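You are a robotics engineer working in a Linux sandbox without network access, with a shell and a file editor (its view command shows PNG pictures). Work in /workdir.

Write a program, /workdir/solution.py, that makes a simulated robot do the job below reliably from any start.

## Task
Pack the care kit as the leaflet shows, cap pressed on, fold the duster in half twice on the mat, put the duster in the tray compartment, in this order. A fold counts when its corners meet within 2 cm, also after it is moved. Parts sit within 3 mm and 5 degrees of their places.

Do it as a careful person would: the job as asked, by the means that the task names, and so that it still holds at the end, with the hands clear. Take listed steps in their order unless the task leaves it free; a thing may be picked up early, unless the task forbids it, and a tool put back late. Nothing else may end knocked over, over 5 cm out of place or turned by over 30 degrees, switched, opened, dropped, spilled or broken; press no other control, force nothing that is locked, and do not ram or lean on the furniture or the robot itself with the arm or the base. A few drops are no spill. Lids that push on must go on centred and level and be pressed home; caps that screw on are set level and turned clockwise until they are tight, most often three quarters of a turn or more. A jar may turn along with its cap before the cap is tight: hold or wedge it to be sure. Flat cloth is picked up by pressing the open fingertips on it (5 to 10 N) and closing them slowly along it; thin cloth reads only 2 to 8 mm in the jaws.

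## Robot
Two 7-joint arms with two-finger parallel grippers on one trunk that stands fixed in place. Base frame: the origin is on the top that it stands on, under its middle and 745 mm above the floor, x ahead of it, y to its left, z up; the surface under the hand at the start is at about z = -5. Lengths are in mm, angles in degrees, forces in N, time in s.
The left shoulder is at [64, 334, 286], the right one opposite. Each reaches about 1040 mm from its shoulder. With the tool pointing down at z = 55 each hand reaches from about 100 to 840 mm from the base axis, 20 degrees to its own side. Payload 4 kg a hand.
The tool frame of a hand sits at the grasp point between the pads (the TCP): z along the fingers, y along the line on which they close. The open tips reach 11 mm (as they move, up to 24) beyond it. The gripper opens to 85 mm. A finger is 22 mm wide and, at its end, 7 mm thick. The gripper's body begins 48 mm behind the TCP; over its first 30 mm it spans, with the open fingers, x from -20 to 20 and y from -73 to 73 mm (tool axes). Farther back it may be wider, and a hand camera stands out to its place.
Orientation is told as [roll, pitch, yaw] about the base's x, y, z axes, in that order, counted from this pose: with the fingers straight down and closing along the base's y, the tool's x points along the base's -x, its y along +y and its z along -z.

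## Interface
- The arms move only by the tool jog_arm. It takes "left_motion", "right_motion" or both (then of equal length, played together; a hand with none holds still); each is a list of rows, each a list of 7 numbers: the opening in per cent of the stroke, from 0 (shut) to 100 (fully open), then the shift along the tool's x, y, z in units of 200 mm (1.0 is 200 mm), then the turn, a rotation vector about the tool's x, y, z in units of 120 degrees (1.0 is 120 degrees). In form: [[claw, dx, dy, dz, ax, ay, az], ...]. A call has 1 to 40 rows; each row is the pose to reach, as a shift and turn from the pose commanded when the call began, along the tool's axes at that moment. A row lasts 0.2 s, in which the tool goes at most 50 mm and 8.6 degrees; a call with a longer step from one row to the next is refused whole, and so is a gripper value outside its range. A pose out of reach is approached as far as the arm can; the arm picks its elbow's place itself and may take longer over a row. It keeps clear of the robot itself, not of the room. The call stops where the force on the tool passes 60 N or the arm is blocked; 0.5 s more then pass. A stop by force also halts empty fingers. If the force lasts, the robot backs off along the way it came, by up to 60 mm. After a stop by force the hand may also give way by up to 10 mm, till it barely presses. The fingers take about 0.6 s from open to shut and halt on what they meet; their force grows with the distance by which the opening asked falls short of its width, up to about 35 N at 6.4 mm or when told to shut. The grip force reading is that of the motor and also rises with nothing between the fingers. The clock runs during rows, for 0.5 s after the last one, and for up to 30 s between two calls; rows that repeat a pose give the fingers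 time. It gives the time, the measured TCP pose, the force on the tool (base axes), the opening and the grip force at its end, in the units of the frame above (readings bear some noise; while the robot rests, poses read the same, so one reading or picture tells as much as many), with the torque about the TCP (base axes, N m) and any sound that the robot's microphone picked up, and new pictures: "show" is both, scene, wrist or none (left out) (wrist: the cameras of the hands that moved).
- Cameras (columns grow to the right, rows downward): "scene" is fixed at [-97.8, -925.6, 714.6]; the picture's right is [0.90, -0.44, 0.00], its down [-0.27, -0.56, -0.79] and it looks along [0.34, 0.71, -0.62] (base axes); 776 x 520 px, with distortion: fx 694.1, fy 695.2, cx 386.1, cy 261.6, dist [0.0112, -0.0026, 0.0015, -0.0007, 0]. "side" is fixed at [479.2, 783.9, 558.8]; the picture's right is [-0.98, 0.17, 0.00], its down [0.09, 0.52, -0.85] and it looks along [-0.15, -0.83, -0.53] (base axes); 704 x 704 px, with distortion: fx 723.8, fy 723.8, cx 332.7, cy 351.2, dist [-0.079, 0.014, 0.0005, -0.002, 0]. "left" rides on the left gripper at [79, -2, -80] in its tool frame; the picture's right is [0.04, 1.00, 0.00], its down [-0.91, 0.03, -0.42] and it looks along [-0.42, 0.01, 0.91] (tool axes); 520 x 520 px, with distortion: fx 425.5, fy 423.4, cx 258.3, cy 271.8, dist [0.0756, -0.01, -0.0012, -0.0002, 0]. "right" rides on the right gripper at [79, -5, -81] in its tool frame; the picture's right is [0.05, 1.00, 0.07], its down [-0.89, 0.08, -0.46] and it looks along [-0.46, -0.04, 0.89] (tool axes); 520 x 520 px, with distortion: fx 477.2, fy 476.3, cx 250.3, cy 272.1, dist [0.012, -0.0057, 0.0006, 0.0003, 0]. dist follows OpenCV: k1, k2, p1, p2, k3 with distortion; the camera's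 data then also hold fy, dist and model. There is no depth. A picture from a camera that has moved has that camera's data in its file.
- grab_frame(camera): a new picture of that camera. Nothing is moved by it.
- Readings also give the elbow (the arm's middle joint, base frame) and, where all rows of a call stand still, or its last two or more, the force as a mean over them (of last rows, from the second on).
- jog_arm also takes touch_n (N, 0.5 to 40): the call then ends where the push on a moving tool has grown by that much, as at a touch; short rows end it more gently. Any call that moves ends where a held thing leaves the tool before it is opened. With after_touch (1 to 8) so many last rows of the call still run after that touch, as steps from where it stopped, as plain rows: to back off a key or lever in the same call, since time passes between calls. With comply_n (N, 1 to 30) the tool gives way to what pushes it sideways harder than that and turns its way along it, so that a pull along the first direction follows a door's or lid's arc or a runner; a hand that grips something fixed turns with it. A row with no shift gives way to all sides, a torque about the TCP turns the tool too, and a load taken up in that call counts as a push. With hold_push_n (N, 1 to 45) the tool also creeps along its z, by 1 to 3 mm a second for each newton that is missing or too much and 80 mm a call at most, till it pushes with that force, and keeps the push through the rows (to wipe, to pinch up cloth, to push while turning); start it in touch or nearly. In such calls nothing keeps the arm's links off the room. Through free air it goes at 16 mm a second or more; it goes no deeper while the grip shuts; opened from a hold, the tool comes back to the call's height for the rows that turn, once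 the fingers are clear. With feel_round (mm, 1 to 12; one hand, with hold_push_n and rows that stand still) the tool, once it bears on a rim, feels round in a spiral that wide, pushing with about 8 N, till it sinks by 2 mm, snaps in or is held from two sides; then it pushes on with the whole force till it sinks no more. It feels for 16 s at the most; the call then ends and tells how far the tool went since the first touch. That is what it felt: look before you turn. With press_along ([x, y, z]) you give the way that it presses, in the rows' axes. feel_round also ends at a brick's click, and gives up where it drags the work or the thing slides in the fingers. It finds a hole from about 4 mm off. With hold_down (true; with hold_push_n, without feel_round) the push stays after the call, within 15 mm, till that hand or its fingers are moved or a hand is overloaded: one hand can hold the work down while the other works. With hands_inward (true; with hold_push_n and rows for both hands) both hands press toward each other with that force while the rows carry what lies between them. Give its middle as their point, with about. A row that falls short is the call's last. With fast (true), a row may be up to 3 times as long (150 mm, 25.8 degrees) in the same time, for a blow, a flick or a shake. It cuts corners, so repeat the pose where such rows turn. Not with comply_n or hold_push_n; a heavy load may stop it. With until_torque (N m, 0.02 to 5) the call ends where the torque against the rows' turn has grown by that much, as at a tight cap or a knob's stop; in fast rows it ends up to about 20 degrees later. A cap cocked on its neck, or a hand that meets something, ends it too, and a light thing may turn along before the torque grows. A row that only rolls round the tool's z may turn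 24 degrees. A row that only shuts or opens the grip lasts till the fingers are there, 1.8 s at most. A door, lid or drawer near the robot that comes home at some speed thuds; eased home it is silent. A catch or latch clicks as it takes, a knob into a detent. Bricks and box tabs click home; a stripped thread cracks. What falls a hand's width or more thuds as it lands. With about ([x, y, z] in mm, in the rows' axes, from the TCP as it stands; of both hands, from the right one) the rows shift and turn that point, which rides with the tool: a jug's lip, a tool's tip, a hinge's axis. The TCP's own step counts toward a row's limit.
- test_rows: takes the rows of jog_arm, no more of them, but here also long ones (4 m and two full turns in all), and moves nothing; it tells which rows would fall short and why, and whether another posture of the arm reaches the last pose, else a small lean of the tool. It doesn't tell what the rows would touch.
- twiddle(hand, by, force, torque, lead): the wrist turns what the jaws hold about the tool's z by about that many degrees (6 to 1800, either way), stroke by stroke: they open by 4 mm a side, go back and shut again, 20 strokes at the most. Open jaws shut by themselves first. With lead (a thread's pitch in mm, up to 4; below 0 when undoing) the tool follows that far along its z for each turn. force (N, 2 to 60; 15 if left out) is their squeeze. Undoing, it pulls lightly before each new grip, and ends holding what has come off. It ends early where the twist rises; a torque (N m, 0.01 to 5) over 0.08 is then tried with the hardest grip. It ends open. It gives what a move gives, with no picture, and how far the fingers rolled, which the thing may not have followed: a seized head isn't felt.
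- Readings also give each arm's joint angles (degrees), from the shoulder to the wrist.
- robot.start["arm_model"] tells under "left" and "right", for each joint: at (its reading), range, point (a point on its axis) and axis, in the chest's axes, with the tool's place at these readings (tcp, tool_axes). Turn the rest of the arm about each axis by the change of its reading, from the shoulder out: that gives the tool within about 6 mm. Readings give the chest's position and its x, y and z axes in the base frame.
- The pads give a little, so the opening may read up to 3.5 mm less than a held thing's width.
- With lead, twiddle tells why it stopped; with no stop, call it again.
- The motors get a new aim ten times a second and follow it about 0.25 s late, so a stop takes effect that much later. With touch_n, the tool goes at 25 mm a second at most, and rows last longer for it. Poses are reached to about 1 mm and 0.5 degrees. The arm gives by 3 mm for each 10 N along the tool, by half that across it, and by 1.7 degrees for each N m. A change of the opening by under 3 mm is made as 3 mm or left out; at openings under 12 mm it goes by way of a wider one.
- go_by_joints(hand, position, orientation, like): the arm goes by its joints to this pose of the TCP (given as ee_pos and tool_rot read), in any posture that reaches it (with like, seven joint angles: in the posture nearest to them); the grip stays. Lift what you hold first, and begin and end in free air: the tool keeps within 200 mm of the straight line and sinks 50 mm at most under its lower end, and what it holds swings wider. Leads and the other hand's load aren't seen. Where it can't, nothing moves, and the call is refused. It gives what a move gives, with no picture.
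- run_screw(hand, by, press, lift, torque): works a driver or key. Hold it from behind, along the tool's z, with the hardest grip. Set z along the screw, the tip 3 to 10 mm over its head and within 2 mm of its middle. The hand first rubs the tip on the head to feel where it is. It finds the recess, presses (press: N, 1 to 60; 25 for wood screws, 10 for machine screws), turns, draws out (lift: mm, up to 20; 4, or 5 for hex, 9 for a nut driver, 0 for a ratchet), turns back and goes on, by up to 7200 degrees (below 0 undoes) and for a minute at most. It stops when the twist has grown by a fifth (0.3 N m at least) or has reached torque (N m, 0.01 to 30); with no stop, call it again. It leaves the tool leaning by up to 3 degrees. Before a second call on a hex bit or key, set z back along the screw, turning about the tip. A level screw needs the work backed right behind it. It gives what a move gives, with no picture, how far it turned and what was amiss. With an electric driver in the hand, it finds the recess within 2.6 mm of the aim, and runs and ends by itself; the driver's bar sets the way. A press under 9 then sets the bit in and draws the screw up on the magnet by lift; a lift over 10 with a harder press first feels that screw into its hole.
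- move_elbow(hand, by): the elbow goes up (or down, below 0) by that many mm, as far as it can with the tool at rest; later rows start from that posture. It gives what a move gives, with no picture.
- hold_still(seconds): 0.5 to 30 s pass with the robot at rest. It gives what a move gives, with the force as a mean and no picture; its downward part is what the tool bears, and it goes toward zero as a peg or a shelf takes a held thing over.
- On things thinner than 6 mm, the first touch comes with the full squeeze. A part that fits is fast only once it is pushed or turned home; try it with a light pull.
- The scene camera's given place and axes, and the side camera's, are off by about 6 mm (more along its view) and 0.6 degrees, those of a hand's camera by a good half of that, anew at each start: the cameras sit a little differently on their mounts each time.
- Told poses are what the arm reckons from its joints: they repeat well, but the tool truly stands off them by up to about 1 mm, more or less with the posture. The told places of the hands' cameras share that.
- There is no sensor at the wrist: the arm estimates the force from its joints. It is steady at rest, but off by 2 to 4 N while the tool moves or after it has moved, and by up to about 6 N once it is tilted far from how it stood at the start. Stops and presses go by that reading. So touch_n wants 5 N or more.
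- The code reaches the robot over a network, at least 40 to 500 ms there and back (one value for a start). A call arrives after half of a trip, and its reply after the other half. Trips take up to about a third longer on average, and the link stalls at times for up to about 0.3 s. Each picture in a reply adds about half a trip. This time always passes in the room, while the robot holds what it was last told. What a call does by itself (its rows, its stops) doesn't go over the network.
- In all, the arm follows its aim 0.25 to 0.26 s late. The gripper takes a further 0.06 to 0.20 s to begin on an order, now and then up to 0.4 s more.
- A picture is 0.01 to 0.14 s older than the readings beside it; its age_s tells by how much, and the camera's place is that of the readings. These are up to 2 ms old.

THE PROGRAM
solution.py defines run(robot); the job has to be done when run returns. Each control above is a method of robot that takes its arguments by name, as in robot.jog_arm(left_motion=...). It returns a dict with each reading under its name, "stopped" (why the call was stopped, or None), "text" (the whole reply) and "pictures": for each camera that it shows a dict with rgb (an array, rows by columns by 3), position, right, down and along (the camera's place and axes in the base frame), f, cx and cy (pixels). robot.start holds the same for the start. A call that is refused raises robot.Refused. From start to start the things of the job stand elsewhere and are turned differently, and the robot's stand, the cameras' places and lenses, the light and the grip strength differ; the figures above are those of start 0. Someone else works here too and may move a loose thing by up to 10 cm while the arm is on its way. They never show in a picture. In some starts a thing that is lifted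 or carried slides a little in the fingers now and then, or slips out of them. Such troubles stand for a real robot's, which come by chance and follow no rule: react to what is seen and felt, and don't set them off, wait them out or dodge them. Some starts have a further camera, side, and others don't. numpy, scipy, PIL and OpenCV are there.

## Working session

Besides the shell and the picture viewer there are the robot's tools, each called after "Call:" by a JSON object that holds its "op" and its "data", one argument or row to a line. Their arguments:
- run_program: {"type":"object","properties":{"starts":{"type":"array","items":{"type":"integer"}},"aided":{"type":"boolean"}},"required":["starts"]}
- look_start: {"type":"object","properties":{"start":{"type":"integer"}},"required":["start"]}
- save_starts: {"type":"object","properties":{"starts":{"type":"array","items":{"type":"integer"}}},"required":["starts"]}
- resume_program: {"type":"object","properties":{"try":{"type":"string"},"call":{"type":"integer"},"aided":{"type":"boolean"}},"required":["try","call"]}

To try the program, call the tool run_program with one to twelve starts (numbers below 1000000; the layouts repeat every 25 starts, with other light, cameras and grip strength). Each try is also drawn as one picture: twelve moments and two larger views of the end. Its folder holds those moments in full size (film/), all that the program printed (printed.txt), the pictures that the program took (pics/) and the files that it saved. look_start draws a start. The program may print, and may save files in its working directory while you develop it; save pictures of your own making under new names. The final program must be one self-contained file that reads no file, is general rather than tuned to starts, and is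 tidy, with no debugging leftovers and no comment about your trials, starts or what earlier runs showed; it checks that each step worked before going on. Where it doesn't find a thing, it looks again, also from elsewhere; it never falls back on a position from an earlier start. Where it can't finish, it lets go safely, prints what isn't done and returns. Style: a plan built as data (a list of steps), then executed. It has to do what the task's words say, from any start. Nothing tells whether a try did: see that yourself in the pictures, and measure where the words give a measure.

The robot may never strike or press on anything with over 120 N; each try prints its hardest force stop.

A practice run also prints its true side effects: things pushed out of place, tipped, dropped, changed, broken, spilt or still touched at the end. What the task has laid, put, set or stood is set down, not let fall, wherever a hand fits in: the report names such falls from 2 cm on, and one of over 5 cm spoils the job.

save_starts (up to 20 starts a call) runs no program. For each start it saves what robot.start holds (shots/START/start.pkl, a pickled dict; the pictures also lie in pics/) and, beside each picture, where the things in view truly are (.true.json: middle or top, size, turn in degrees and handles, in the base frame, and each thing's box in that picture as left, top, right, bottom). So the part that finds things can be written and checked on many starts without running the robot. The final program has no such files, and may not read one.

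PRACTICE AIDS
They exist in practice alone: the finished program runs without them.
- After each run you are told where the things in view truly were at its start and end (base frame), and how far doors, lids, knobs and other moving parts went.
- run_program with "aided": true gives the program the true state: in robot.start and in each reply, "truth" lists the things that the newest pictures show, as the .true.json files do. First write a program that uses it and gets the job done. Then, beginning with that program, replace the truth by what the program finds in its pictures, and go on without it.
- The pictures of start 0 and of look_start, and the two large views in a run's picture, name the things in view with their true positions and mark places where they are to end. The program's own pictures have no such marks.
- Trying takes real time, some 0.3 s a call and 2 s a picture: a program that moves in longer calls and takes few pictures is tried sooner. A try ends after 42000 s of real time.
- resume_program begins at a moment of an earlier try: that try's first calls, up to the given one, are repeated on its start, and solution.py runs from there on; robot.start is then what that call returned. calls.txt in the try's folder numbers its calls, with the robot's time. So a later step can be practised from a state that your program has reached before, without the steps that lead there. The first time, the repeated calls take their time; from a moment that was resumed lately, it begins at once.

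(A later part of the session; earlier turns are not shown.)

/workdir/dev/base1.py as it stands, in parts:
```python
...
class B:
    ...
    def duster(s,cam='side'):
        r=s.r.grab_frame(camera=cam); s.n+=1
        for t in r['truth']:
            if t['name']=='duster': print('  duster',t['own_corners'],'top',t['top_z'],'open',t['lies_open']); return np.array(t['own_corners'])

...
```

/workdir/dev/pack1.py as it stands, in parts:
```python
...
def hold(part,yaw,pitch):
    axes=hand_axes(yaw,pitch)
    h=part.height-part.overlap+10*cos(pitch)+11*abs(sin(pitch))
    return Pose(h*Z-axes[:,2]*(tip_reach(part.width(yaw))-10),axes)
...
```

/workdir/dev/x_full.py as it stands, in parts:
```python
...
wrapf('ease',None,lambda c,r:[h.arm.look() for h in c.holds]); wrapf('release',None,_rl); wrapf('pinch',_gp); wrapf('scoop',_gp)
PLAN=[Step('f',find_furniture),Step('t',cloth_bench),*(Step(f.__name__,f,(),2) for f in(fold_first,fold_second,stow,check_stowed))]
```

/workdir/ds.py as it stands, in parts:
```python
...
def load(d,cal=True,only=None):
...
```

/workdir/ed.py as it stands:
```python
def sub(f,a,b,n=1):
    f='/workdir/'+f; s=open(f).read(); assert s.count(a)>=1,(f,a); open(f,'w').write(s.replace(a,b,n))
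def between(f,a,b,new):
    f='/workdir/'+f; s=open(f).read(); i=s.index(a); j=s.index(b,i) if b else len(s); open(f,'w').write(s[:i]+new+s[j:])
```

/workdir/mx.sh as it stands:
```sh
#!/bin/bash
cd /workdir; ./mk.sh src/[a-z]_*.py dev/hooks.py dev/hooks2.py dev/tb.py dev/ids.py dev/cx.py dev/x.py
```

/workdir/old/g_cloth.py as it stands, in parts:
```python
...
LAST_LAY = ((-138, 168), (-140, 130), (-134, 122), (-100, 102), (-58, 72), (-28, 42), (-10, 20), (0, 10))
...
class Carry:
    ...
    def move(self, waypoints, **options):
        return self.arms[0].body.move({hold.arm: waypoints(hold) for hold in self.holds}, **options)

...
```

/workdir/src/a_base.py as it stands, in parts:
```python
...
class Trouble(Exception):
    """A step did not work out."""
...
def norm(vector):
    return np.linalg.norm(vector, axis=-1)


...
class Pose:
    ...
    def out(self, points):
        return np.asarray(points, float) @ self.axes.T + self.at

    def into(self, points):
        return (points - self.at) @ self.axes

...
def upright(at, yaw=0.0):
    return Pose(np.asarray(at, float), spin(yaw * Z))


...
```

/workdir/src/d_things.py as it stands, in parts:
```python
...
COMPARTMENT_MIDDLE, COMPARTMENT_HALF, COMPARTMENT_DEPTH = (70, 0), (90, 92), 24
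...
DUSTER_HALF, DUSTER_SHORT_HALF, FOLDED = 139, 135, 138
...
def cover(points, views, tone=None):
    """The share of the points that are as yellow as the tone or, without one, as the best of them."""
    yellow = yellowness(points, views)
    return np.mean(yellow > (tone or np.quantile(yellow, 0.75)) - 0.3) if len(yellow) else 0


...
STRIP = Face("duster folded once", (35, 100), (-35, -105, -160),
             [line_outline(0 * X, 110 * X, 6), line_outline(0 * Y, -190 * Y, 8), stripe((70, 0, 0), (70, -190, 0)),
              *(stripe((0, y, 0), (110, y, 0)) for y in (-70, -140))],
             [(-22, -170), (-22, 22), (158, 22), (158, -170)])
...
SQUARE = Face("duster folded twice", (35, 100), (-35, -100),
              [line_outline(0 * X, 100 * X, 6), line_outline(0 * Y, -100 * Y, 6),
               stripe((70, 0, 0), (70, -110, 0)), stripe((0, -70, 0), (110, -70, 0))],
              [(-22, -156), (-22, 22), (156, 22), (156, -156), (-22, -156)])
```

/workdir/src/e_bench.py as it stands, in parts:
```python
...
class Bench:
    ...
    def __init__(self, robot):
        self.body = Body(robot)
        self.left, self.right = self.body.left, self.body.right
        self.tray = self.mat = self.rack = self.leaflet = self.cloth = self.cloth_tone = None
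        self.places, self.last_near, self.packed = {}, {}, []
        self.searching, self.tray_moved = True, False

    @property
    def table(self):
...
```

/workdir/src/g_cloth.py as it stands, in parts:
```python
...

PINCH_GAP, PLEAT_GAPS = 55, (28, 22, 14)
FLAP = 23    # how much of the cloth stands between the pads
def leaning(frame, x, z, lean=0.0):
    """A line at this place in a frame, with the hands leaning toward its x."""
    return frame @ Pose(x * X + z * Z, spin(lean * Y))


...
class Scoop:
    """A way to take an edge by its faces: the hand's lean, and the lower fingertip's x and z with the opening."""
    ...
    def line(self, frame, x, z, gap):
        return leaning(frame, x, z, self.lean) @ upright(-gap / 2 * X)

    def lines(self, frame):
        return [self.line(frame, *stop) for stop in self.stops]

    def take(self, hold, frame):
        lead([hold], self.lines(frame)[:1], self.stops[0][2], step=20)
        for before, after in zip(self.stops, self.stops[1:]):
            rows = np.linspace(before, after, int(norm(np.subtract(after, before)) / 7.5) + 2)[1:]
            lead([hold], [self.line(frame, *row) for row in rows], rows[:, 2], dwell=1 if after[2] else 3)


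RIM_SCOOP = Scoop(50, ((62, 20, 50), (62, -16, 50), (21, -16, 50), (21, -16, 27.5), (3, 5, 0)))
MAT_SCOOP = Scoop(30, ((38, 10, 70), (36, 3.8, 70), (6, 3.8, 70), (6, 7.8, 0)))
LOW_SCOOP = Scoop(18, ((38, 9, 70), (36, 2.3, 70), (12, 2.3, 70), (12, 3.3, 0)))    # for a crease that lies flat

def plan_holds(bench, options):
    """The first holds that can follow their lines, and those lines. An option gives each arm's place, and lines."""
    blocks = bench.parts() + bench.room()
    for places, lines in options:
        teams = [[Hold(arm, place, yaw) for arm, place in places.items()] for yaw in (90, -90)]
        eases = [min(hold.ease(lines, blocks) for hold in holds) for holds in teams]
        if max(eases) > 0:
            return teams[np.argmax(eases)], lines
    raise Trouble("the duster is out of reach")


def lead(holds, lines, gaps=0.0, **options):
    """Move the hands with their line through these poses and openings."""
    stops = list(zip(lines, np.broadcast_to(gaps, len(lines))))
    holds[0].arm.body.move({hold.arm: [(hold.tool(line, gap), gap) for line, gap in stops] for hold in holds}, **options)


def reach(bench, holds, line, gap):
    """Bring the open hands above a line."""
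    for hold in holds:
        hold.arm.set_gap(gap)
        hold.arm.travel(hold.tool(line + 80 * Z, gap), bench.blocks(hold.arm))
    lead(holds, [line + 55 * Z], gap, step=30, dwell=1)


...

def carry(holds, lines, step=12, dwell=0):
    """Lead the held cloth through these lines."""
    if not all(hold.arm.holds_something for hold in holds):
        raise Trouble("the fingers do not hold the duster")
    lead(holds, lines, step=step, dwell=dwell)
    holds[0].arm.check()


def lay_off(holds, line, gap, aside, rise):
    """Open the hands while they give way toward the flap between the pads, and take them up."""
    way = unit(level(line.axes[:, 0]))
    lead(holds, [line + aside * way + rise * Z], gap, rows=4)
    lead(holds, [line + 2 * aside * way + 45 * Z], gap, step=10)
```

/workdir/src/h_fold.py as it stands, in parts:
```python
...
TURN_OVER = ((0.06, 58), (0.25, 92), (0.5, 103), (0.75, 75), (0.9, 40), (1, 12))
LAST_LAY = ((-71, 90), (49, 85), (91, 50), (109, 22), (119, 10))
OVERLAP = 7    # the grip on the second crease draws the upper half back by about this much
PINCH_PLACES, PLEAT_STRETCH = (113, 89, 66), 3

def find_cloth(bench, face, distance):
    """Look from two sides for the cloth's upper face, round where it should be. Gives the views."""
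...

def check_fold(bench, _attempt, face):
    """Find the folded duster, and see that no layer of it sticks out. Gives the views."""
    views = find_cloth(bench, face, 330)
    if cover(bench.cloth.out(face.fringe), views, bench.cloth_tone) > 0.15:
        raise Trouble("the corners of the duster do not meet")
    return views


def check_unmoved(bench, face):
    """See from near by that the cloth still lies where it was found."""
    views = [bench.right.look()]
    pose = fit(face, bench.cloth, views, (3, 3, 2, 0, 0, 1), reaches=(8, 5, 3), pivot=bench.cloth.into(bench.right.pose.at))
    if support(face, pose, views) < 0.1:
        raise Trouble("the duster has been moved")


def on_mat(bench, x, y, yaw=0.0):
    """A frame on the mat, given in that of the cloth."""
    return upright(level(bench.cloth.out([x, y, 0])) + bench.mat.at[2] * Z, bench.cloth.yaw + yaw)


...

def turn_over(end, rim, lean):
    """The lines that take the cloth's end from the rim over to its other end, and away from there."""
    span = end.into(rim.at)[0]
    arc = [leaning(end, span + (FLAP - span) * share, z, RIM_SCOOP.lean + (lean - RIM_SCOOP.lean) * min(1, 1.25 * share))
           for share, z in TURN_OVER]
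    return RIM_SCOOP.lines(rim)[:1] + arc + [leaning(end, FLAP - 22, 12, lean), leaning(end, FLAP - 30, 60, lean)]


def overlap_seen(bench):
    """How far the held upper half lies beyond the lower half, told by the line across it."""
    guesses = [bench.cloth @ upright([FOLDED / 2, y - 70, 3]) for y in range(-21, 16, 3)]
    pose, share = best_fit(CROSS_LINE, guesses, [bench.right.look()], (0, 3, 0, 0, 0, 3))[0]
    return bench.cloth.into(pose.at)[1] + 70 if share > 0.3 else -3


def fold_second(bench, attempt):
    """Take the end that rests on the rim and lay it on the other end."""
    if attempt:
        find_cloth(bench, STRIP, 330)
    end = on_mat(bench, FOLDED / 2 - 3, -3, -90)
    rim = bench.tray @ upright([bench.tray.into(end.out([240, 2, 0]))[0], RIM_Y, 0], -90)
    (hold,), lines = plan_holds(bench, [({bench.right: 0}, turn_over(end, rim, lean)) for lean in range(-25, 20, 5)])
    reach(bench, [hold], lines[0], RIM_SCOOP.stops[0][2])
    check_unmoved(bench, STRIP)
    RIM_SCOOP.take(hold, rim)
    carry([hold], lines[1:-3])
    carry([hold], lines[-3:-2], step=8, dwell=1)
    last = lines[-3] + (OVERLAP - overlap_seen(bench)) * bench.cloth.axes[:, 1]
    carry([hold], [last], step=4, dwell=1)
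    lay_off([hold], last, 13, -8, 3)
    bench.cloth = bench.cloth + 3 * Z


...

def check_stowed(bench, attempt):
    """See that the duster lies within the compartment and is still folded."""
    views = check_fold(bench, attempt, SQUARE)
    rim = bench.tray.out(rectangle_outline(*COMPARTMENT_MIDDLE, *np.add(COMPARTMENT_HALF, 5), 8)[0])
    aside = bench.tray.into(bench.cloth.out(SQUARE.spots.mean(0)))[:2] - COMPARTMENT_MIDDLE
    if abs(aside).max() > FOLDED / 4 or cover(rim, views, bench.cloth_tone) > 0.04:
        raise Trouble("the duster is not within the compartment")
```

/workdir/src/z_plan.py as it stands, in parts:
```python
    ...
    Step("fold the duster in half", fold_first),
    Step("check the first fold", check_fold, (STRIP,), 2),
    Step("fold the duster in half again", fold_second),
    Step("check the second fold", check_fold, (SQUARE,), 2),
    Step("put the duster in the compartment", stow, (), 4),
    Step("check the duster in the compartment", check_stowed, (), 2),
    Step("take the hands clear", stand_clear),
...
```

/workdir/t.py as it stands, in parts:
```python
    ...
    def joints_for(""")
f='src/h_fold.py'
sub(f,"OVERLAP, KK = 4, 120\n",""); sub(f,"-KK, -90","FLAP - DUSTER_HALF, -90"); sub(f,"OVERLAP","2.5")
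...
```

```bash
cd /workdir && cat src/c_see.py | sed -n 1,308p
```

```text
# ---------------------------------------------------------------------------------------------
# Seeing
# ---------------------------------------------------------------------------------------------

def sample(image, pixels):
    """The image's values at pixels of any array shape; zero outside it."""
    flat = pixels.reshape(-1, 2).astype(np.float32)
    padded = np.resize(flat, (-(-max(len(flat), 1) // 512), 512, 2))
    values = cv2.remap(image, padded, None, cv2.INTER_LINEAR)
    return values.reshape(-1, *image.shape[2:])[:len(flat)].reshape(pixels.shape[:-1] + image.shape[2:])


def blur(image, sigma):
    return cv2.GaussianBlur(image, (0, 0), sigma)


def sharpness(slope, brightness):
    """From 0 to 1, how surely a change of colour from pixel to pixel is an edge."""
    return slope ** 2 / (slope ** 2 + (1 + 0.015 * brightness) ** 2)


class View:
    """A hand camera's picture. It shares the arm's correction of where that camera sits."""

    def __init__(self, arm, picture):
        self.arm, self.tool = arm, arm.pose
        self.rgb = picture["rgb"].astype(np.float32)
        self.soft = blur(self.rgb, 0.7)
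        axes = np.transpose([picture["right"], picture["down"], picture["along"]])
        self.told = Pose(np.array(picture["position"]), Rotation.from_matrix(axes).as_matrix())
        self.focal = np.array([picture["f"], picture.get("fy", picture["f"])])
        self.middle = np.array([picture["cx"], picture["cy"]])
        self.lens = picture.get("dist", np.zeros(5))
        self.free = np.zeros(self.rgb.shape[:2], np.float32)
        self.free[3:-3, 3:-3] = 1
        for low, high in finger_boxes(arm.gap):
            corners = self.tool.out(box_skin(np.subtract(low, 1.2), np.add(high, 1.2), 100))
            cv2.fillConvexPoly(self.free, cv2.convexHull(self.project(corners).astype(np.int32)), 0)

    @property
    def camera(self):
        return self.told @ self.arm.camera_error

    @cached_property
    def grain(self):
        """The picture smoothed, with how speckled it is as a fourth colour."""
        grey = self.rgb.mean(-1)
        speckle = cv2.medianBlur(abs(blur(grey, 0.6) - cv2.medianBlur(grey, 5)), 5)
        return blur(np.dstack([self.rgb, 25 * np.minimum(speckle, 0.03 * grey)]), 1.5)

    def project(self, points):
        local = self.camera.into(points)
        x, y = (local[..., axis] / np.maximum(local[..., 2], 1) for axis in (0, 1))
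        k1, k2, p1, p2, k3 = self.lens
        r2 = np.minimum(x * x + y * y, 1.5)
        gain = 1 + r2 * (k1 + r2 * (k2 + r2 * k3)) + 2 * np.clip(p1 * y + p2 * x, -0.1, 0.1)
        return np.stack([x * gain + p2 * r2, y * gain + p1 * r2], -1) * self.focal + self.middle

    def sees(self, points, blocks=()):
        """Which points are in the picture and hidden neither by the fingers nor by the blocks."""
        seen = sample(self.free, self.project(points)) > 0.99
        if len(blocks) and seen.any():
            rays = points + np.arange(2, 150, 5)[:, None, None] * unit(self.camera.at - points)
            for block in blocks:
                if block.distance(rays[::3, ::6]).min() < 25:
                    seen &= block.distance(rays).min(0) > 0.5
        return seen

    def edges(self, points, tangents, reach, rough=False):
        """Seek the edge across each outline point: the direction sought, the offset and its weight.

        The edge of a rough thing is sought in a wide band, and also where its speckles begin.
        """
        pixels = self.project(points)
        along = unit(self.project(points + 0.5 * tangents) - pixels)
        across = along[:, ::-1] * [1, -1]
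        offsets = np.arange(-reach - 1, reach + 1.1, 0.5)
        band = np.linspace(-1, 1, 15 if rough else 3)
        half_band = 5 * self.focal[0] / norm(points - self.camera.at)[:, None] if rough else 1.5
        patch = sample(self.rgb if rough else self.soft,
                       pixels + offsets[:, None, None] * across + band[:, None, None, None] * half_band * along)
        colours = patch.mean(0)
        brightness = colours.mean(-1)[2:-2]
        if rough:
            colours = np.dstack([colours, 4 * np.minimum(patch.mean(-1).std(0), 0.12 * brightness.mean())])
        slope = norm(colours[4:] + colours[3:-1] - colours[1:-3] - colours[:-4]) / 3
        offsets = offsets[2:-2, None]
        crest = (slope[1:-1] >= slope[2:]) & (slope[1:-1] >= slope[:-2])
        slant = 0 if rough else norm(patch[-1] - patch[0])[2:-2] / 3
        sure = sharpness(np.maximum(slope - 2 * slant, 0), brightness)
        merit = crest * (sure * slope ** 0.3 * np.exp(-(offsets / reach) ** 2))[1:-1]
        best, each = merit.argmax(0) + 1, np.arange(len(points))
        before, peak, after = (slope[best + step, each] for step in (-1, 0, 1))
        between = np.clip(0.25 * (after - before) / np.maximum(2 * peak - before - after, 1e-6), -0.3, 0.3)
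        return across, offsets[best, 0] + between, sure[best, each] * crest[best - 1, each]

    def match(self, shape, pose, reach, blocks=()):
        """The points of a shape's outline that show, in its own frame, and the edges near them."""
        points, tangents = shape.outline(pose.into(self.camera.at))
        seen = self.sees(pose.out(points), blocks)
        if not seen.any():
            return points[:0], np.empty((0, 2)), np.empty(0), np.empty(0)
        return points[seen], *self.edges(pose.out(points[seen]), tangents[seen] @ pose.axes.T, reach, shape.rough)


def hits(shape, pose, views, blocks=()):
    """From 0 to 1, how well each point of a shape's outline at this pose lies on an edge in the views.

    Where the edges found all run one way and the outline does not, they count for less.
    """
    found = [[]]
    for _, across, offsets, weights in (view.match(shape, pose, 4, blocks) for view in views):
        on_edge = weights * np.exp(-(offsets / 1.8) ** 4)
        found.append(on_edge * min(1, variety(across, on_edge) / variety(across, np.ones_like(on_edge))))
    return np.concatenate(found)


def variety(directions, weights):
    """Near 0 if the directions are all alike, 1 if they point evenly all round."""
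    scatter = directions.T * weights @ directions + 0.1 * np.eye(2)
    return 2 * np.sqrt(np.linalg.det(scatter)) / np.trace(scatter)


def support(shape, pose, views, blocks=()):
    """The share of a shape's outline that lies on edges."""
    found = hits(shape, pose, views, blocks)
    return found.sum() / max(len(found), 30)


def tone_miss(tone, points, views):
    """How far what the views show at the points is from a tone; 1 is a clear miss.

    A tone is the share of red less that of blue, the log of the brightness against the picture's, and the speckle.
    """
    tones = []
    for view in views:
        if view.sees(points).mean() > 0.7:
            *colour, speckle = np.median(sample(view.grain, view.project(points)), 0) + 3
            tones.append(((colour[0] - colour[2]) / sum(colour), np.log(np.mean(colour) / np.median(view.soft[::8, ::8])),
                          speckle / np.mean(colour)))
    return norm((np.median(tones, 0) - tone) / (0.2, 1.0, 0.5)) if tones else 1.5


def fit(shape, pose, views, give, blocks=(), reaches=(10, 6, 4, 3), pivot=None, camera_give=(0,) * 6):
    """Move a shape until its outline lies on the edges in the views.

    The gives tell how far it, and the camera on the hand, may shift along and turn about their axes.
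    It turns about its middle, or else about the pivot.
    """
    pivot = upright(shape.height / 2 * Z if pivot is None else pivot)
    scale = np.r_[give, camera_give].astype(float)
    if not views:
        return pose
    loose, arm = scale > 0, views[0].arm
    camera_error, amounts = arm.camera_error, np.zeros(loose.sum())

    def placed(amounts):
        change = np.zeros(12)
        change[loose] = amounts * scale[loose]
        arm.camera_error = camera_error @ Pose(change[6:9], spin(change[9:]))
        return pose @ pivot @ Pose(change[:3], spin(change[3:6])) @ pivot.inverse()

    def misses(amounts, targets):
        now = placed(amounts)
        return np.concatenate([[]] + [(view.project(now.out(points)) * across).sum(1) - marks
                                      for view, points, across, marks in targets])

    for reach in reaches:
        now, targets, sureness = placed(amounts), [], []
        for view in views:
            points, across, offsets, weights = view.match(shape, now, reach, blocks)
            targets.append((view, points, across, (view.project(now.out(points)) * across).sum(1) + offsets))
            sureness = np.r_[sureness, weights]
        first = misses(amounts, targets)
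        slopes = np.array([(misses(amounts + step, targets) - first) / 0.01 for step in 0.01 * np.eye(len(amounts))])
        change = 0 * amounts
        for tolerance in reach * np.array([1, 0.5, 0.3, 0.2, 0.2, 0.2]):
            weighted = slopes * sureness ** 2 / (1 + ((first + change @ slopes) / tolerance) ** 2)
            change = -np.linalg.solve(weighted @ slopes.T + np.eye(len(amounts)), weighted @ first + amounts)
        amounts = amounts + change
    return placed(amounts)


def best_fit(shape, guesses, views, give, blocks=(), reaches=(6, 4, 3)):
    """Fit each guess; gives the poses with their support, best first."""
    poses = [fit(shape, guess, views, give, blocks, reaches) for guess in guesses]
    return sorted(((pose, support(shape, pose, views, blocks)) for pose in poses), key=lambda each: -each[1])


def edge_map(views, grid, rough):
    """The edges that the views show on a level grid: sureness and twice their direction, as complex numbers."""
    total, count = 0, 0.3
    for view in views:
        pixels = view.project(grid)
        seen = cv2.erode(sample(view.free, pixels), np.ones((3, 3)))
        image = sample(view.grain if rough else view.soft, pixels)
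        slopes = cv2.Sobel(image, -1, 0, 1, scale=0.125) - 1j * cv2.Sobel(image, -1, 1, 0, scale=0.125)
        edges = (slopes ** 2).sum(-1) + 1e-6
        total = total + seen * edges / abs(edges) * sharpness(abs(edges) ** 0.5 / 2, image[..., :3].mean(-1))
        count = count + seen
    return total / count


def seek(shape, rests, views, middle, span, pixel=1.5):
    """Likely poses of a shape around a place, best first. Each rest is a height and turn it may have."""
    ticks = np.arange(-span, span, pixel)
    grid = level(middle) + ticks[:, None, None] * Y + ticks[None, :, None] * X
    maps, best, which = {}, np.zeros(grid.shape[:2], np.float32), np.zeros(grid.shape[:2], int)
    for index, rest in enumerate(rests):
        points, tangents = shape.outline(rest.into(300 * Z))
        points, tangents = rest.out(points), tangents @ rest.axes.T
        turns = (tangents[:, 0] + 1j * tangents[:, 1]) ** 2
        weights = 1 / (1 + np.real(turns * np.conj(turns.mean())))    # the rarer directions count for more
        lowest = np.quantile(points[:, 2], 0.4, method="lower")
        heights = np.round(lowest + np.maximum(points[:, 2] - lowest, 0) // 11.5 * 11.5)
        cells = np.round(points[:, 1::-1] / pixel).astype(int)
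        size, score = abs(cells).max() + 3, 0
        for height in np.unique(heights):
            if height not in maps:
                maps[height] = edge_map(views, grid + height * Z, shape.rough)
            kernel = np.zeros((2 * size + 1, 2 * size + 1), complex)
            np.add.at(kernel, tuple(cells.T + size), (heights == height) * turns * weights / weights.sum())
            score += sum(cv2.filter2D(part(maps[height]), -1, blur(part(kernel), 0.7)) for part in (np.real, np.imag))
        which[score > best] = index
        best = np.maximum(best, score)
    peaks = np.argwhere((best == cv2.dilate(best, np.ones((9, 9)))) & (best > 0.1))
    return [rests[which[cell]] + grid[cell] for cell in sorted(map(tuple, peaks), key=lambda cell: -best[cell])]


def line_outline(start, end, spacing, margin=0.0):
    """Points along a line, short of its ends by the margin, and their tangents."""
    start, end = np.asarray(start, float), np.asarray(end, float)
    length = norm(end - start) - 2 * margin
    count = max(round(length / spacing), 1)
    tangents = np.tile(unit(end - start), (count, 1))
    return start + tangents * (margin + length * (np.arange(count)[:, None] + 0.5) / count), tangents


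def joined(outlines):
    return tuple(np.vstack(column) for column in zip(*outlines))


def rectangle_outline(x, y, half_x, half_y, spacing):
    corners = np.array([[1, 1, 0], [-1, 1, 0], [-1, -1, 0], [1, -1, 0]]) * [half_x, half_y, 0] + [x, y, 0]
    return joined(line_outline(corners[index - 1], corners[index], spacing) for index in range(4))


def circle_outline(x, y, z, radius, count):
    spokes = ring(1.0, 0.0, count)
    return radius * spokes + [x, y, z], np.cross(Z, spokes)


class Flat:
    """A shape that is known by lines in one plane."""
    rough, height = False, 0

    def __init__(self, *outlines):
        self.points, self.tangents = joined(outlines)

    def outline(self, _eye):
        return self.points, self.tangents


class Round:
    """A turned shape, known by its radius at each height and by the rings that show on it."""
    rough = False

    def __init__(self, profile, rings):
        self.profile = profile
        self.radii, self.heights = np.transpose(profile)
        self.half, self.height = (self.radii.max(),) * 2, self.heights.max()
        self.skin = np.vstack([ring(np.interp(z, self.heights, self.radii), z, 18)
                               for z in np.unique(np.r_[self.heights, np.arange(0, self.height, 10)])])
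        self.rings = joined(circle_outline(0, 0, z, radius, round(10 + 1.5 * radius)) for radius, z in rings)

    def outline(self, eye):
        outlines = [self.rings]
        for (r0, z0), (r1, z1) in zip(self.profile, self.profile[1:]):
            grazing = (r0 + (r1 - r0) * (eye[2] - z0) / (z1 - z0)) / max(norm(eye[:2]), 1e-6)
            if z1 - z0 > 4 and abs(grazing) < 1:
                for side in (-1, 1):
                    spoke = spin((bearing(eye) + side * np.degrees(np.arccos(grazing))) * Z) @ X
                    outlines.append(line_outline(r0 * spoke + z0 * Z, r1 * spoke + z1 * Z, 2.5))
        points, tangents = joined(outlines)
        rays = points + np.geomspace(1, 90, 14)[:, None, None] * unit(eye - points)
        inside = norm(rays[..., :2]) < np.interp(rays[..., 2], self.heights, self.radii, 0, 0) - 0.1
        shown = ~inside.any(0)
        return points[shown], tangents[shown]


class Speckled:
    """A box with a speckled skin."""
    rough = True

    def __init__(self, half, height):
        self.half, self.height = half, height
        self.skin = box_skin((-half[0], -half[1], 0), (*half, height), 10)

    def outline(self, eye):
        half, middle = np.r_[self.half, self.height / 2], self.height / 2 * Z
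        outlines = []
        for signs in map(np.array, product((-1, 0, 1), repeat=3)):
            if np.count_nonzero(signs) == 2 and (signs * (eye - middle) > half).any():
                centre, along = middle + signs * half, (signs == 0) * half
                outlines.append(line_outline(centre - along, centre + along, 3, margin=3))
        return joined(outlines)
```

```bash
cd /workdir && cat > t40.py <<'E'
import pickle,cv2,numpy as np,glob
ims=[]
for s in (53,56,69,57):
    D=pickle.load(open(f'runs/078_start{s}/data.pkl','rb'))
    for d in [d for d in D if 'overlap_seen' in d['tag']][:1]:
        ims.append(cv2.imdecode(d['pic']['rgb'],1)[:,:,::-1])
cv2.imwrite('v/m.png',np.vstack([np.hstack(ims[:2]),np.hstack(ims[2:])]))
E
python3 t40.py
```

```text
(no output)
```

View /workdir/v/m.png

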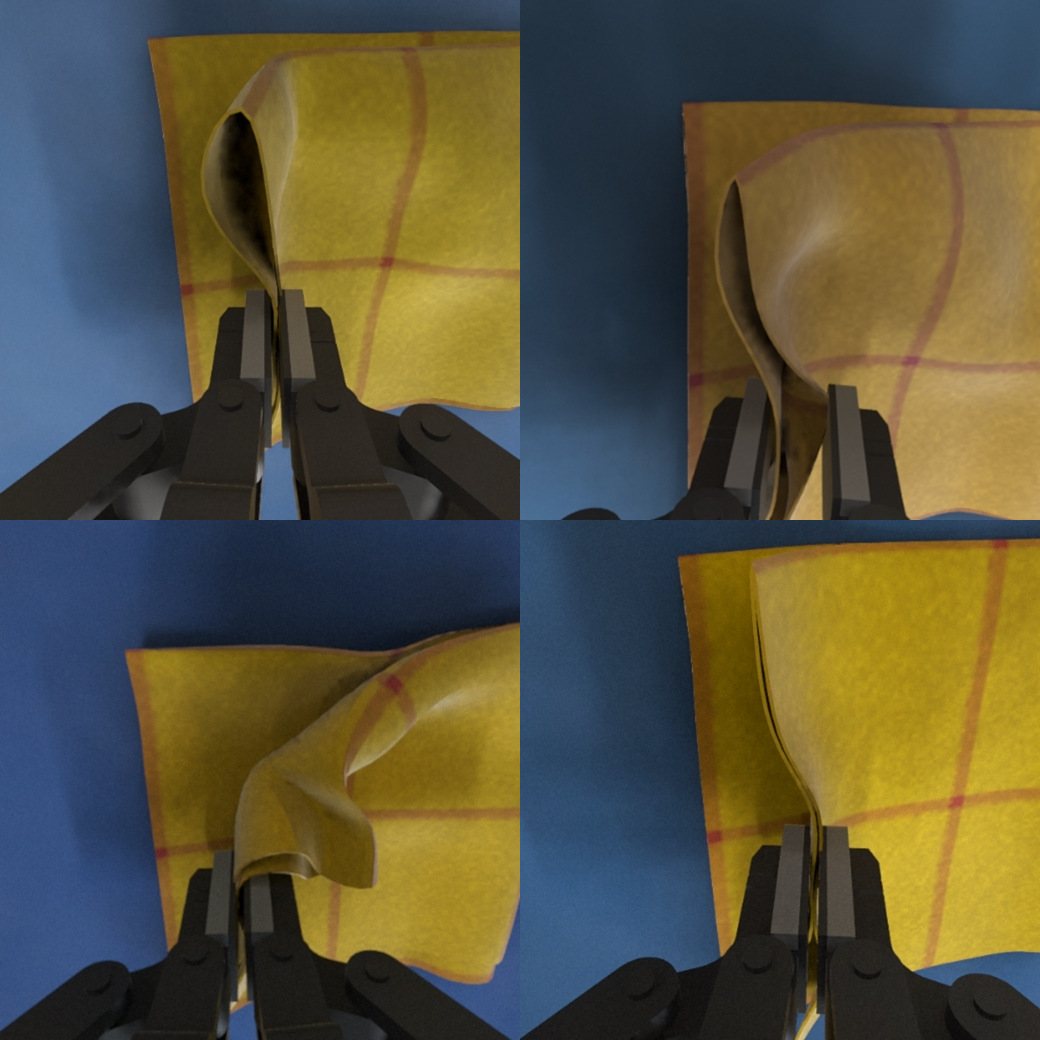

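```bash
cd /workdir && cat ed.py && cat > /tmp/e.py <<'E'
from ed import *
between('g_cloth','MAT_SCOOP =','\n\ndef plan_holds','''CREASE_SCOOP = Scoop(45, ((30, 35, 42), (23, 7, 42), (5, 7, 42), (5, 8, 32), (5, 8, 0)))
''')
sub('g_cloth','PINCH_GAP, PLEAT_GAPS = 55, (28, 22, 14)','PINCH_GAP, PLEAT_GAPS, SLIDE_GAP = 55, (28, 22, 14), 42')
sub('g_cloth','def carry(holds','''def slide(hold, line, distance):
    """Press the open fingertips lightly on the cloth and draw its top layer so far along the line's x."""
    arm = hold.arm
    lead([hold], [line + 13 * Z], SLIDE_GAP, step=15)
    lead([hold], [line + 3 * Z], SLIDE_GAP, step=4, dwell=1)
    arm.move(arm.aim, dwell=3, hold_push_n=7)
    arm.move(arm.aim + distance * line.axes[:, 0], step=4, dwell=1, hold_push_n=7)
    arm.move(arm.aim + 15 * Z, arm.aim + 50 * Z, rows=2)


def carry(holds''')
sub('h_fold','''OVERLAP = 7    # the grip on the second crease draws the upper half back by about this much
''','''LOWER_HALF_FLAT = 113    # the lower half lies flat this far from its corners; then the second crease begins
CREASE_UP = 19           # the upper half has to lie this far beyond the lower one to tip that crease up
''')
sub('h_fold','LAST_LAY = ((-71, 90), (49, 85), (91, 50), (109, 22), (119, 10))','LAST_LAY = ((-69, 90), (51, 85), (93, 50), (111, 22), (121, 10))')
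sub('h_fold','(OVERLAP - overlap_seen(bench))','(1 - overlap_seen(bench))')
between('h_fold','''    bench.cloth = bench.cloth + 3 * Z
''','def check_stowed','''    bench.cloth, bench.overlap = bench.cloth + 3 * Z, 0


def find_square(bench):
    """Find the twice folded duster. A small shift of what shows is one of its upper half on the lower half."""
    before, middle = bench.cloth, SQUARE.spots.mean(0)
    views = find_cloth(bench, SQUARE, 330)
    shift = before.into(bench.cloth.out(middle)) - middle
    if norm(shift) < 26:
        bench.overlap += shift[1]
    return views


def set_overlap(bench, overlap):
    """Slide the upper half on the lower one, till it lies so far beyond it."""
    top = on_mat(bench, FOLDED / 2, -47 - bench.overlap, -90)
    (hold,), _ = plan_holds(bench, [({bench.right: 0}, [top, top + 50 * Z])])
    reach(bench, [hold], top, SLIDE_GAP)
    check_unmoved(bench, SQUARE)
    slide(hold, top, bench.overlap - overlap)
    bench.cloth, bench.overlap = bench.cloth @ upright((overlap - bench.overlap) * Y), overlap


def square_up(bench, _attempt):
    """Bring the upper half's corners over those of the lower half if they are off, and see that they meet."""
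    views = find_square(bench)
    if abs(bench.overlap) > 11:
        set_overlap(bench, 2)
        views = find_square(bench)
    check_corners(bench, SQUARE, views)


def stow(bench, attempt):
    """Tip the second crease up, take the duster by it and draw it over the rim into the compartment.

    The grip draws the upper half back to where it was.
    """
    if attempt:
        find_square(bench)
    set_overlap(bench, CREASE_UP + 2 * attempt)
    crease = on_mat(bench, FOLDED / 2, 2 * attempt - LOWER_HALF_FLAT - bench.overlap, -90)
    end = bench.tray @ upright([COMPARTMENT_MIDDLE[0], FOLDED / 2, -COMPARTMENT_DEPTH], -90)
    way = [leaning(crease, -20, 70)] + [leaning(end, x, z, max(0, x / 8)) for x, z in LAST_LAY]
    (hold,), lines = plan_holds(bench, [({bench.right: 0}, CREASE_SCOOP.lines(crease) + way)])
    reach(bench, [hold], lines[0], SLIDE_GAP)
    CREASE_SCOOP.take(hold, crease)
    carry([hold], way)
    lay_off([hold], way[-1], 24, (24 - hold.arm.gap) / 3, 3)
    bench.cloth = end @ upright([0, -FOLDED / 2, 5], 90)


''')
between('h_fold','def check_fold','def check_unmoved','''def check_corners(bench, face, views):
    """See that no layer of the folded duster sticks out."""
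    if cover(bench.cloth.out(face.fringe), views, bench.cloth_tone) > 0.15:
        raise Trouble("the corners of the duster do not meet")


''')
sub('h_fold','def turn_over(','''def check_strip(bench, _attempt):
    check_corners(bench, STRIP, find_cloth(bench, STRIP, 330))


def turn_over(''')
sub('h_fold','''def check_stowed(bench, attempt):''','''def check_stowed(bench, _attempt):''')
sub('h_fold','''    views = check_fold(bench, attempt, SQUARE)
''','''    views = find_cloth(bench, SQUARE, 330)
    check_corners(bench, SQUARE, views)
''')
sub('z_plan','check_fold, (STRIP,), 2)','check_strip)')
sub('z_plan','"check the second fold", check_fold, (SQUARE,), 2)','"square up and check the second fold", square_up)')
sub('z_plan','check_stowed, (), 2)','check_stowed)')
sub('e_bench','''        self.searching, self.tray_moved = True, False
''','''        self.searching, self.tray_moved = True, False
        self.overlap = 0    # how far the folded duster's upper half lies beyond the lower one
''')
E
PYTHONPATH=. python3 /tmp/e.py; sed -n 50,60p src/g_cloth.py; cat dry.py
```

```text
def sub(f,a,b,n=1):
    f='/workdir/'+f; s=open(f).read(); assert s.count(a)>=1,(f,a); open(f,'w').write(s.replace(a,b,n))
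def between(f,a,b,new):
    f='/workdir/'+f; s=open(f).read(); i=s.index(a); j=s.index(b,i) if b else len(s); open(f,'w').write(s[:i]+new+s[j:])
            rows = np.linspace(before, after, int(norm(np.subtract(after, before)) / 7.5) + 2)[1:]
            lead([hold], [self.line(frame, *row) for row in rows], rows[:, 2], dwell=1 if after[2] else 3)


RIM_SCOOP = Scoop(50, ((62, 20, 50), (62, -16, 50), (21, -16, 50), (21, -16, 27.5), (3, 5, 0)))
MAT_SCOOP = Scoop(30, ((38, 10, 70), (36, 3.8, 70), (6, 3.8, 70), (6, 7.8, 0)))
LOW_SCOOP = Scoop(18, ((38, 9, 70), (36, 2.3, 70), (12, 2.3, 70), (12, 3.3, 0)))    # for a crease that lies flat


def plan_holds(bench, options):
    """The first holds that can follow their lines, and those lines. An option gives each arm's place, and lines."""
# dry run of solution.py with a fake robot (no physics, start pictures only)
import sys,os,traceback; sys.path.insert(0,'/workdir'); os.makedirs('/tmp/dry',exist_ok=True); os.chdir('/tmp/dry')
import tu
for n in eval(sys.argv[1]):
    G={'DRY':1}; exec(compile(open('/workdir/solution.py').read(),'solution.py','exec'),G); np=G['np']; Rotation=G['Rotation']; arms={}
    oi=G['Arm'].__init__
    def ni(s,body,name): arms[name]=s; oi(s,body,name)
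    G['Arm'].__init__=ni
    class FR:
        class Refused(Exception): pass
        def __init__(s): s.start=tu.start(n); s.start['truth']=list(tu.truth(n).values()); s.r={k:v for k,v in s.start.items() if k!='pictures'}; s.r.update(stopped=None,text=''); s.worst=99
        def grab_frame(s,camera): return s.start
        def setp(s,h,p):
            s.r[h+'_ee_pos']=p.at; s.r[h+'_tool_rot']=Rotation.from_matrix(p.axes@G['FINGERS_DOWN']).as_euler('xyz',degrees=True); s.r[h+'_joint angles']=arms[h].joints_for(p); s.worst=min(s.worst,arms[h].slack(p)); arms[h].slack(p)<0 and print(h,p.at.round(),arms[h].joints_for(p).round(),[f.name for f in traceback.extract_stack()][-7:-3])
        def go_by_joints(s,hand,position,orientation,like): s.setp(hand,G['Pose'](np.array(position),Rotation.from_euler('xyz',orientation,degrees=True).as_matrix()@G['FINGERS_DOWN'])); return s.r
        def jog_arm(s,**k):
            for h in arms:
                if h+'_motion' in k: s.setp(h,arms[h].aim); s.r[h+'_finger_gap']=max(3,arms[h].aim_gap)
            return s.r
    r=FR(); G['run'](r); L=open('log.txt').read()
    print(n,'slack %.1f'%r.worst,[l[:150] for l in L.split('\n') if '!!' in l],L[L.index('CRASH'):][-500:] if 'CRASH' in L else '')Traceback (most recent call last):
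  File "/tmp/e.py", line 2, in <module>
    between('g_cloth','MAT_SCOOP =','\n\ndef plan_holds','''CREASE_SCOOP = Scoop(45, ((30, 35, 42), (23, 7, 42), (5, 7, 42), (5, 8, 32), (5, 8, 0)))
    ~~~~~~~^^^^^^^^^^^^^^^^^^^^^^^^^^^^^^^^^^^^^^^^^^^^^^^^^^^^^^^^^^^^^^^^^^^^^^^^^^^^^^^^^^^^^^^^^^^^^^^^^^^^^^^^^^^^^^^^^^^^^^^^^^^^^^^^^^^^^^^^^
    ''')
    ^^^^
  File "/workdir/ed.py", line 4, in between
    f='/workdir/'+f; s=open(f).read(); i=s.index(a); j=s.index(b,i) if b else len(s); open(f,'w').write(s[:i]+new+s[j:])
                       ~~~~^^^
FileNotFoundError: [Errno 2] No such file or directory: '/workdir/g_cloth'
```

```bash
cd /workdir && sed -i -E "s/(sub|between)\('([a-z]_[a-z]+)'/\1('src\/\2.py'/" /tmp/e.py && PYTHONPATH=. python3 /tmp/e.py && python3 - <<'E'
from ed import *
sub('src/h_fold.py','''    reach(bench, [hold], lines[0], SLIDE_GAP)
''','''    reach(bench, [hold], lines[0], SLIDE_GAP)
    check_unmoved(bench, SQUARE)
''')
E
sed -i 's/^VARS={}/VARS={}\nif "DRY" in G_: check_corners=lambda *a:0; check_stowed=0; PLAN=PLAN[:-1]/' dev/x.py; ./mx.sh; time python3 dry.py 'range(25)' 2>/dev/null | cut -c1-250
```

```text
0 slack 10.3 [] 
1 slack 8.9 [] 
2 slack 4.5 [] 
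3 slack 0.1 [] 
4 slack 1.9 [] 
5 slack 0.9 [] 
6 slack 11.8 [] 
7 slack 4.8 [] 
8 slack 4.8 [] 
9 slack 2.2 [] 
10 slack 5.8 [] 
11 slack 8.2 [] 
12 slack 8.9 [] 
13 slack 3.9 [] 
14 slack 6.2 [] 
15 slack 5.3 [] 
16 slack 11.8 [] 
17 slack 6.4 [] 
18 slack 0.0 [] 
19 slack 4.9 [] 
20 slack 5.8 [] 
21 slack 11.8 [] 
22 slack 1.6 [] 
23 slack 6.8 [] 
24 slack 4.5 [] 
real	0m31.099s
user	0m29.198s
sys	0m1.187s
```

```bash
cd /workdir && grep -n -B4 -A2 REFUSED runs/078_start69/log.txt | cut -c1-330; echo; awk '/STEP pack the oil/,0' runs/078_start61/log.txt | grep -v PIC | grep -E 'TR (plan|grip|proud)|REP|STOP|stopped|thud|left the' | cut -c1-260 | head -40
```

```text
533-REP > uster  [[-140,135],[-140,-135],[137,-136],[138,135]] d [-7,17] s0.66 y1.20/0.17
534-#442 t740.1 jog r  [351.5, 194.1, 362.2] [-0.1, 9.8, -85.7] F [0.4, -1.2, 1.8] gap 54.8 0.0 q [57, 36, -1, 47, -5, 89, 36] 
535-#443 t749.4 go_ r  [378.4, 93.8, 94.4] [0.1, -0.3, 100.6] F [0.6, -1.5, 1.2] gap 54.8 0.0 q [53, 42, 0, 86, 0, 52, -132] 
536-#444 t751.0 jog l  [111.4, 471.1, 450.6] [0.0, -0.1, -110.2] F [1.1, 0.1, 0.7] gap 55.2 0.2 q [-67, -21, 2, 96, 1, 105, -1] 
537:REFUSED go_by_joints was refused: it found no way there; nothing moved
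538-REP !! fold the duster in half: go_by_joints was refused: it found no way there; nothing moved
539-#445 t752.2 jog l  [111.4, 471.1, 450.5] [-0.1, -0.1, -110.2] F [1.2, 0.0, 0.7] gap 55.2 0.0 q [-67, -21, 2, 96, 1, 105, -1] 

REP STEP pack the oil bottle #164
TR plan_transfer oil bottle 3.7 pitch 0 (0.7s)
TR grip_seen oil bottle [-0.3, -0.0, -0.2] [0.0, 0.3, 0.0] 69.0 [0.3, 0.9, -0.7] tilt 0 0 (0.5s)
#181 t310.0 jog r  [404.1, -448.0, 180.9] [0.1, -0.1, 171.2] F [-1.0, -1.1, 0.3] gap 0.0 25.0 q [-23, 17, -5, 112, 2, 51, 8] ['heard: thud', 'stopped in row 7 (right hand): the held thing left the tool; the commanded pose is now the measured one']
REP !! pack the oil bottle: the right arm was stopped: stopped in row 7 (right hand): the held thing left the tool; the commanded pose is now the measured one
TR plan_transfer oil bottle 39.5 pitch -45 (0.7s)
TR grip_seen oil bottle [-0.8, 0.7, 0.5] [0.0, 0.4, 0.0] 51.0 [23.7, -2.3, 1.7] tilt 91 90 (0.5s)
TR grip_seen oil bottle [-0.0, -0.0, -0.0] [-0.0, 0.0, -0.0] 52.0 [1.4, -0.6, 23.3] tilt 0 179 (0.4s)
#227 t415.9 jog r {'touch_n': 6} [330.8, -265.3, 84.0] [-0.1, -45.0, 154.3] F [-0.1, -2.9, 2.5] gap 30.8 29.8 q [-34, 61, -52, 101, 17, 74, -50] ["stopped in row 7 (right hand): the force on the tool changed by as much as was asked; the commanded pose now lies
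#232 t421.3 jog r {'touch_n': 6} [330.4, -265.2, 84.0] [-0.5, -45.4, 154.7] F [-0.6, -1.0, 1.8] gap 30.8 29.1 q [-34, 61, -52, 101, 17, 75, -50] ["stopped in row 5 (right hand): the force on the tool changed by as much as was asked; the commanded pose now lies
#237 t426.4 jog r {'touch_n': 6} [328.6, -264.2, 83.8] [-0.3, -45.4, 154.0] F [-0.8, -2.4, 1.6] gap 30.8 29.4 q [-34, 61, -51, 101, 17, 74, -50] ["stopped in row 4 (right hand): the force on the tool changed by as much as was asked; the commanded pose now lies
#242 t431.6 jog r {'touch_n': 6} [329.2, -263.5, 83.9] [-0.3, -44.9, 154.0] F [-1.8, -1.9, 1.3] gap 30.8 29.3 q [-34, 60, -51, 102, 16, 73, -50] ["stopped in row 4 (right hand): the force on the tool changed by as much as was asked; the commanded pose now lies
#244 t434.1 jog r {'touch_n': 6} [328.9, -265.7, 83.7] [0.2, -45.4, 154.1] F [-2.3, -0.6, 1.6] gap 30.8 29.5 q [-34, 61, -51, 101, 16, 74, -50] ["stopped in row 5 (right hand): the force on the tool changed by as much as was asked; the commanded pose now lies 
#249 t439.4 jog r {'touch_n': 6} [331.9, -266.4, 84.0] [0.1, -45.1, 154.1] F [-2.3, 0.0, 1.5] gap 30.8 29.4 q [-34, 60, -51, 101, 16, 74, -50] ["stopped in row 5 (right hand): the force on the tool changed by as much as was asked; the commanded pose now lies o
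#254 t444.7 jog r {'touch_n': 6} [326.5, -263.6, 83.7] [0.0, -45.6, 154.0] F [-1.0, -2.1, 1.2] gap 30.8 29.7 q [-34, 60, -50, 102, 16, 74, -49] ["stopped in row 4 (right hand): the force on the tool changed by as much as was asked; the commanded pose now lies 
TR grip_seen oil bottle [-0.7, 0.0, 0.4] [0.0, 0.6, 0.0] 48.0 [1.7, -0.8, 24.0] tilt 0 180 (0.4s)
#264 t454.7 jog r {'touch_n': 6} [325.0, -263.1, 87.1] [-0.1, -46.2, 152.6] F [-1.7, -1.7, 0.4] gap 30.8 28.9 q [-34, 60, -50, 102, 14, 73, -49] ["stopped in row 5 (right hand): the force on the tool changed by as much as was asked; the commanded pose now lies
#267 t458.5 jog r {'touch_n': 6} [325.9, -263.3, 83.9] [0.6, -45.7, 152.5] F [-1.9, -0.7, 2.7] gap 30.8 29.4 q [-34, 60, -49, 102, 15, 73, -49] ["stopped in row 7 (right hand): the force on the tool changed by as much as was asked; the commanded pose now lies 
#272 t464.0 jog r {'touch_n': 6} [323.0, -262.4, 83.4] [0.2, -46.3, 152.4] F [-1.6, -1.2, 2.6] gap 30.8 30.2 q [-34, 60, -49, 102, 14, 73, -49] ["stopped in row 5 (right hand): the force on the tool changed by as much as was asked; the commanded pose now lies 
#277 t469.2 jog r {'touch_n': 6} [326.3, -261.5, 83.5] [0.3, -46.1, 152.4] F [-2.0, -1.9, 3.9] gap 30.8 29.6 q [-33, 60, -49, 102, 14, 73, -49] ["stopped in row 5 (right hand): the force on the tool changed by as much as was asked; the commanded pose now lies 
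#282 t474.5 jog r {'touch_n': 6} [324.9, -263.4, 83.4] [0.3, -46.0, 152.8] F [-0.7, 0.8, 2.9] gap 30.8 29.4 q [-33, 60, -48, 102, 14, 73, -48] ["stopped in row 4 (right hand): the force on the tool changed by as much as was asked; the commanded pose now lies o
#287 t479.8 jog r {'touch_n': 6} [328.2, -264.0, 83.5] [0.0, -45.7, 152.9] F [-3.2, -1.7, 2.8] gap 30.8 29.1 q [-33, 60, -48, 101, 14, 73, -48] ["stopped in row 4 (right hand): the force on the tool changed by as much as was asked; the commanded pose now lies 
#292 t485.0 jog r {'touch_n': 6} [322.6, -261.9, 83.5] [0.0, -46.1, 152.6] F [-1.9, -1.5, 2.2] gap 30.8 29.6 q [-33, 59, -48, 102, 14, 72, -48] ["stopped in row 4 (right hand): the force on the tool changed by as much as was asked; the commanded pose now lies 
#297 t490.2 jog r {'touch_n': 6} [326.7, -263.3, 83.5] [0.1, -45.9, 152.6] F [-2.5, -1.5, 2.7] gap 30.8 29.3 q [-33, 59, -48, 102, 13, 73, -48] ["stopped in row 4 (right hand): the force on the tool changed by as much as was asked; the commanded pose now lies 
#302 t495.5 jog r {'touch_n': 6} [325.3, -264.3, 83.2] [-0.2, -46.3, 152.9] F [-0.1, -2.5, 2.9] gap 30.8 29.3 q [-33, 59, -48, 102, 13, 73, -47] ["stopped in row 5 (right hand): the force on the tool changed by as much as was asked; the commanded pose now lies
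#307 t500.7 jog r {'touch_n': 6} [324.4, -261.3, 83.4] [0.2, -46.1, 152.9] F [-1.1, -2.6, 1.3] gap 30.8 29.6 q [-33, 59, -47, 102, 13, 73, -47] ["stopped in row 4 (right hand): the force on the tool changed by as much as was asked; the commanded pose now lies 
#311 t505.1 jog r {'touch_n': 6} [323.4, -263.1, 83.6] [0.1, -46.0, 153.0] F [-0.7, -1.1, 2.0] gap 30.8 29.8 q [-33, 59, -47, 102, 13, 72, -47] ["stopped in row 5 (right hand): the force on the tool changed by as much as was asked; the commanded pose now lies 
#316 t510.3 jog r {'touch_n': 6} [327.7, -263.1, 83.2] [0.3, -45.9, 152.5] F [-2.0, -1.7, 1.3] gap 30.8 29.7 q [-33, 59, -47, 102, 13, 73, -47] ["stopped in row 4 (right hand): the force on the tool changed by as much as was asked; the commanded pose now lies 
#319 t513.6 jog r {'touch_n': 6} [327.2, -264.6, 83.5] [0.2, -46.1, 152.6] F [-1.0, -2.8, 2.0] gap 30.8 29.4 q [-33, 59, -46, 102, 13, 73, -46] ["stopped in row 4 (right hand): the force on the tool changed by as much as was asked; the commanded pose now lies 
#324 t519.0 jog r {'touch_n': 6} [323.3, -260.6, 83.1] [0.3, -46.0, 153.1] F [-0.8, -2.2, 1.4] gap 30.8 29.5 q [-32, 59, -46, 102, 12, 72, -46] ["stopped in row 5 (right hand): the force on the tool changed by as much as was asked; the commanded pose now lies 
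#327 t522.3 jog r {'touch_n': 6} [322.6, -262.5, 83.3] [0.3, -46.0, 152.8] F [-2.2, -2.0, 2.4] gap 30.8 29.9 q [-32, 58, -46, 102, 12, 72, -46] ["stopped in row 4 (right hand): the force on the tool changed by as much as was asked; the commanded pose now lies 
#332 t527.5 jog r {'touch_n': 6} [329.3, -265.2, 83.5] [0.4, -46.1, 152.3] F [-3.5, -1.4, 2.3] gap 30.8 29.5 q [-32, 59, -46, 101, 12, 73, -46] ["stopped in row 4 (right hand): the force on the tool changed by as much as was asked; the commanded pose now lies 
#336 t531.8 jog r {'touch_n': 6} [321.6, -261.2, 83.3] [-0.1, -46.0, 152.5] F [-1.1, -2.7, 1.3] gap 30.8 29.3 q [-32, 58, -46, 103, 12, 72, -46] ["stopped in row 4 (right hand): the force on the tool changed by as much as was asked; the commanded pose now lies
#341 t537.1 jog r {'touch_n': 6} [328.5, -263.6, 83.3] [-0.1, -46.1, 153.2] F [-1.2, -1.2, 2.2] gap 30.8 29.7 q [-32, 58, -45, 101, 12, 73, -45] ["stopped in row 5 (right hand): the force on the tool changed by as much as was asked; the commanded pose now lies
#345 t541.5 jog r {'touch_n': 6} [327.6, -265.4, 83.3] [-0.2, -46.0, 152.7] F [-0.4, -2.1, 1.3] gap 30.8 29.8 q [-32, 58, -45, 102, 12, 73, -45] ["stopped in row 5 (right hand): the force on the tool changed by as much as was asked; the commanded pose now lies
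#350 t546.8 jog r {'touch_n': 6} [322.3, -260.4, 83.2] [-0.4, -46.1, 152.9] F [-2.1, -1.7, 2.3] gap 30.8 30.0 q [-32, 58, -45, 103, 11, 72, -45] ["stopped in row 4 (right hand): the force on the tool changed by as much as was asked; the commanded pose now lies
#355 t552.0 jog r {'touch_n': 6} [321.1, -262.2, 83.2] [0.2, -46.1, 152.3] F [-1.0, -1.6, 2.1] gap 30.8 29.8 q [-32, 58, -45, 103, 11, 72, -45] ["stopped in row 4 (right hand): the force on the tool changed by as much as was asked; the commanded pose now lies 
#360 t557.2 jog r {'touch_n': 6} [326.7, -260.9, 83.5] [-0.6, -45.4, 153.3] F [-2.6, -2.3, 2.5] gap 30.8 29.8 q [-32, 57, -45, 102, 11, 72, -44] ["stopped in row 4 (right hand): the force on the tool changed by as much as was asked; the commanded pose now lies
#364 t561.5 jog r {'touch_n': 6} [323.5, -264.8, 83.3] [0.0, -46.1, 152.7] F [-2.3, -2.0, 2.7] gap 30.8 29.9 q [-32, 58, -44, 102, 11, 72, -44] ["stopped in row 5 (right hand): the force on the tool changed by as much as was asked; the commanded pose now lies 
#369 t566.9 jog r {'touch_n': 6} [326.8, -261.2, 83.1] [-0.1, -46.1, 152.8] F [-1.4, -1.3, 1.3] gap 30.8 29.7 q [-31, 58, -44, 102, 10, 72, -44] ["stopped in row 5 (right hand): the force on the tool changed by as much as was asked; the commanded pose now lies
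```

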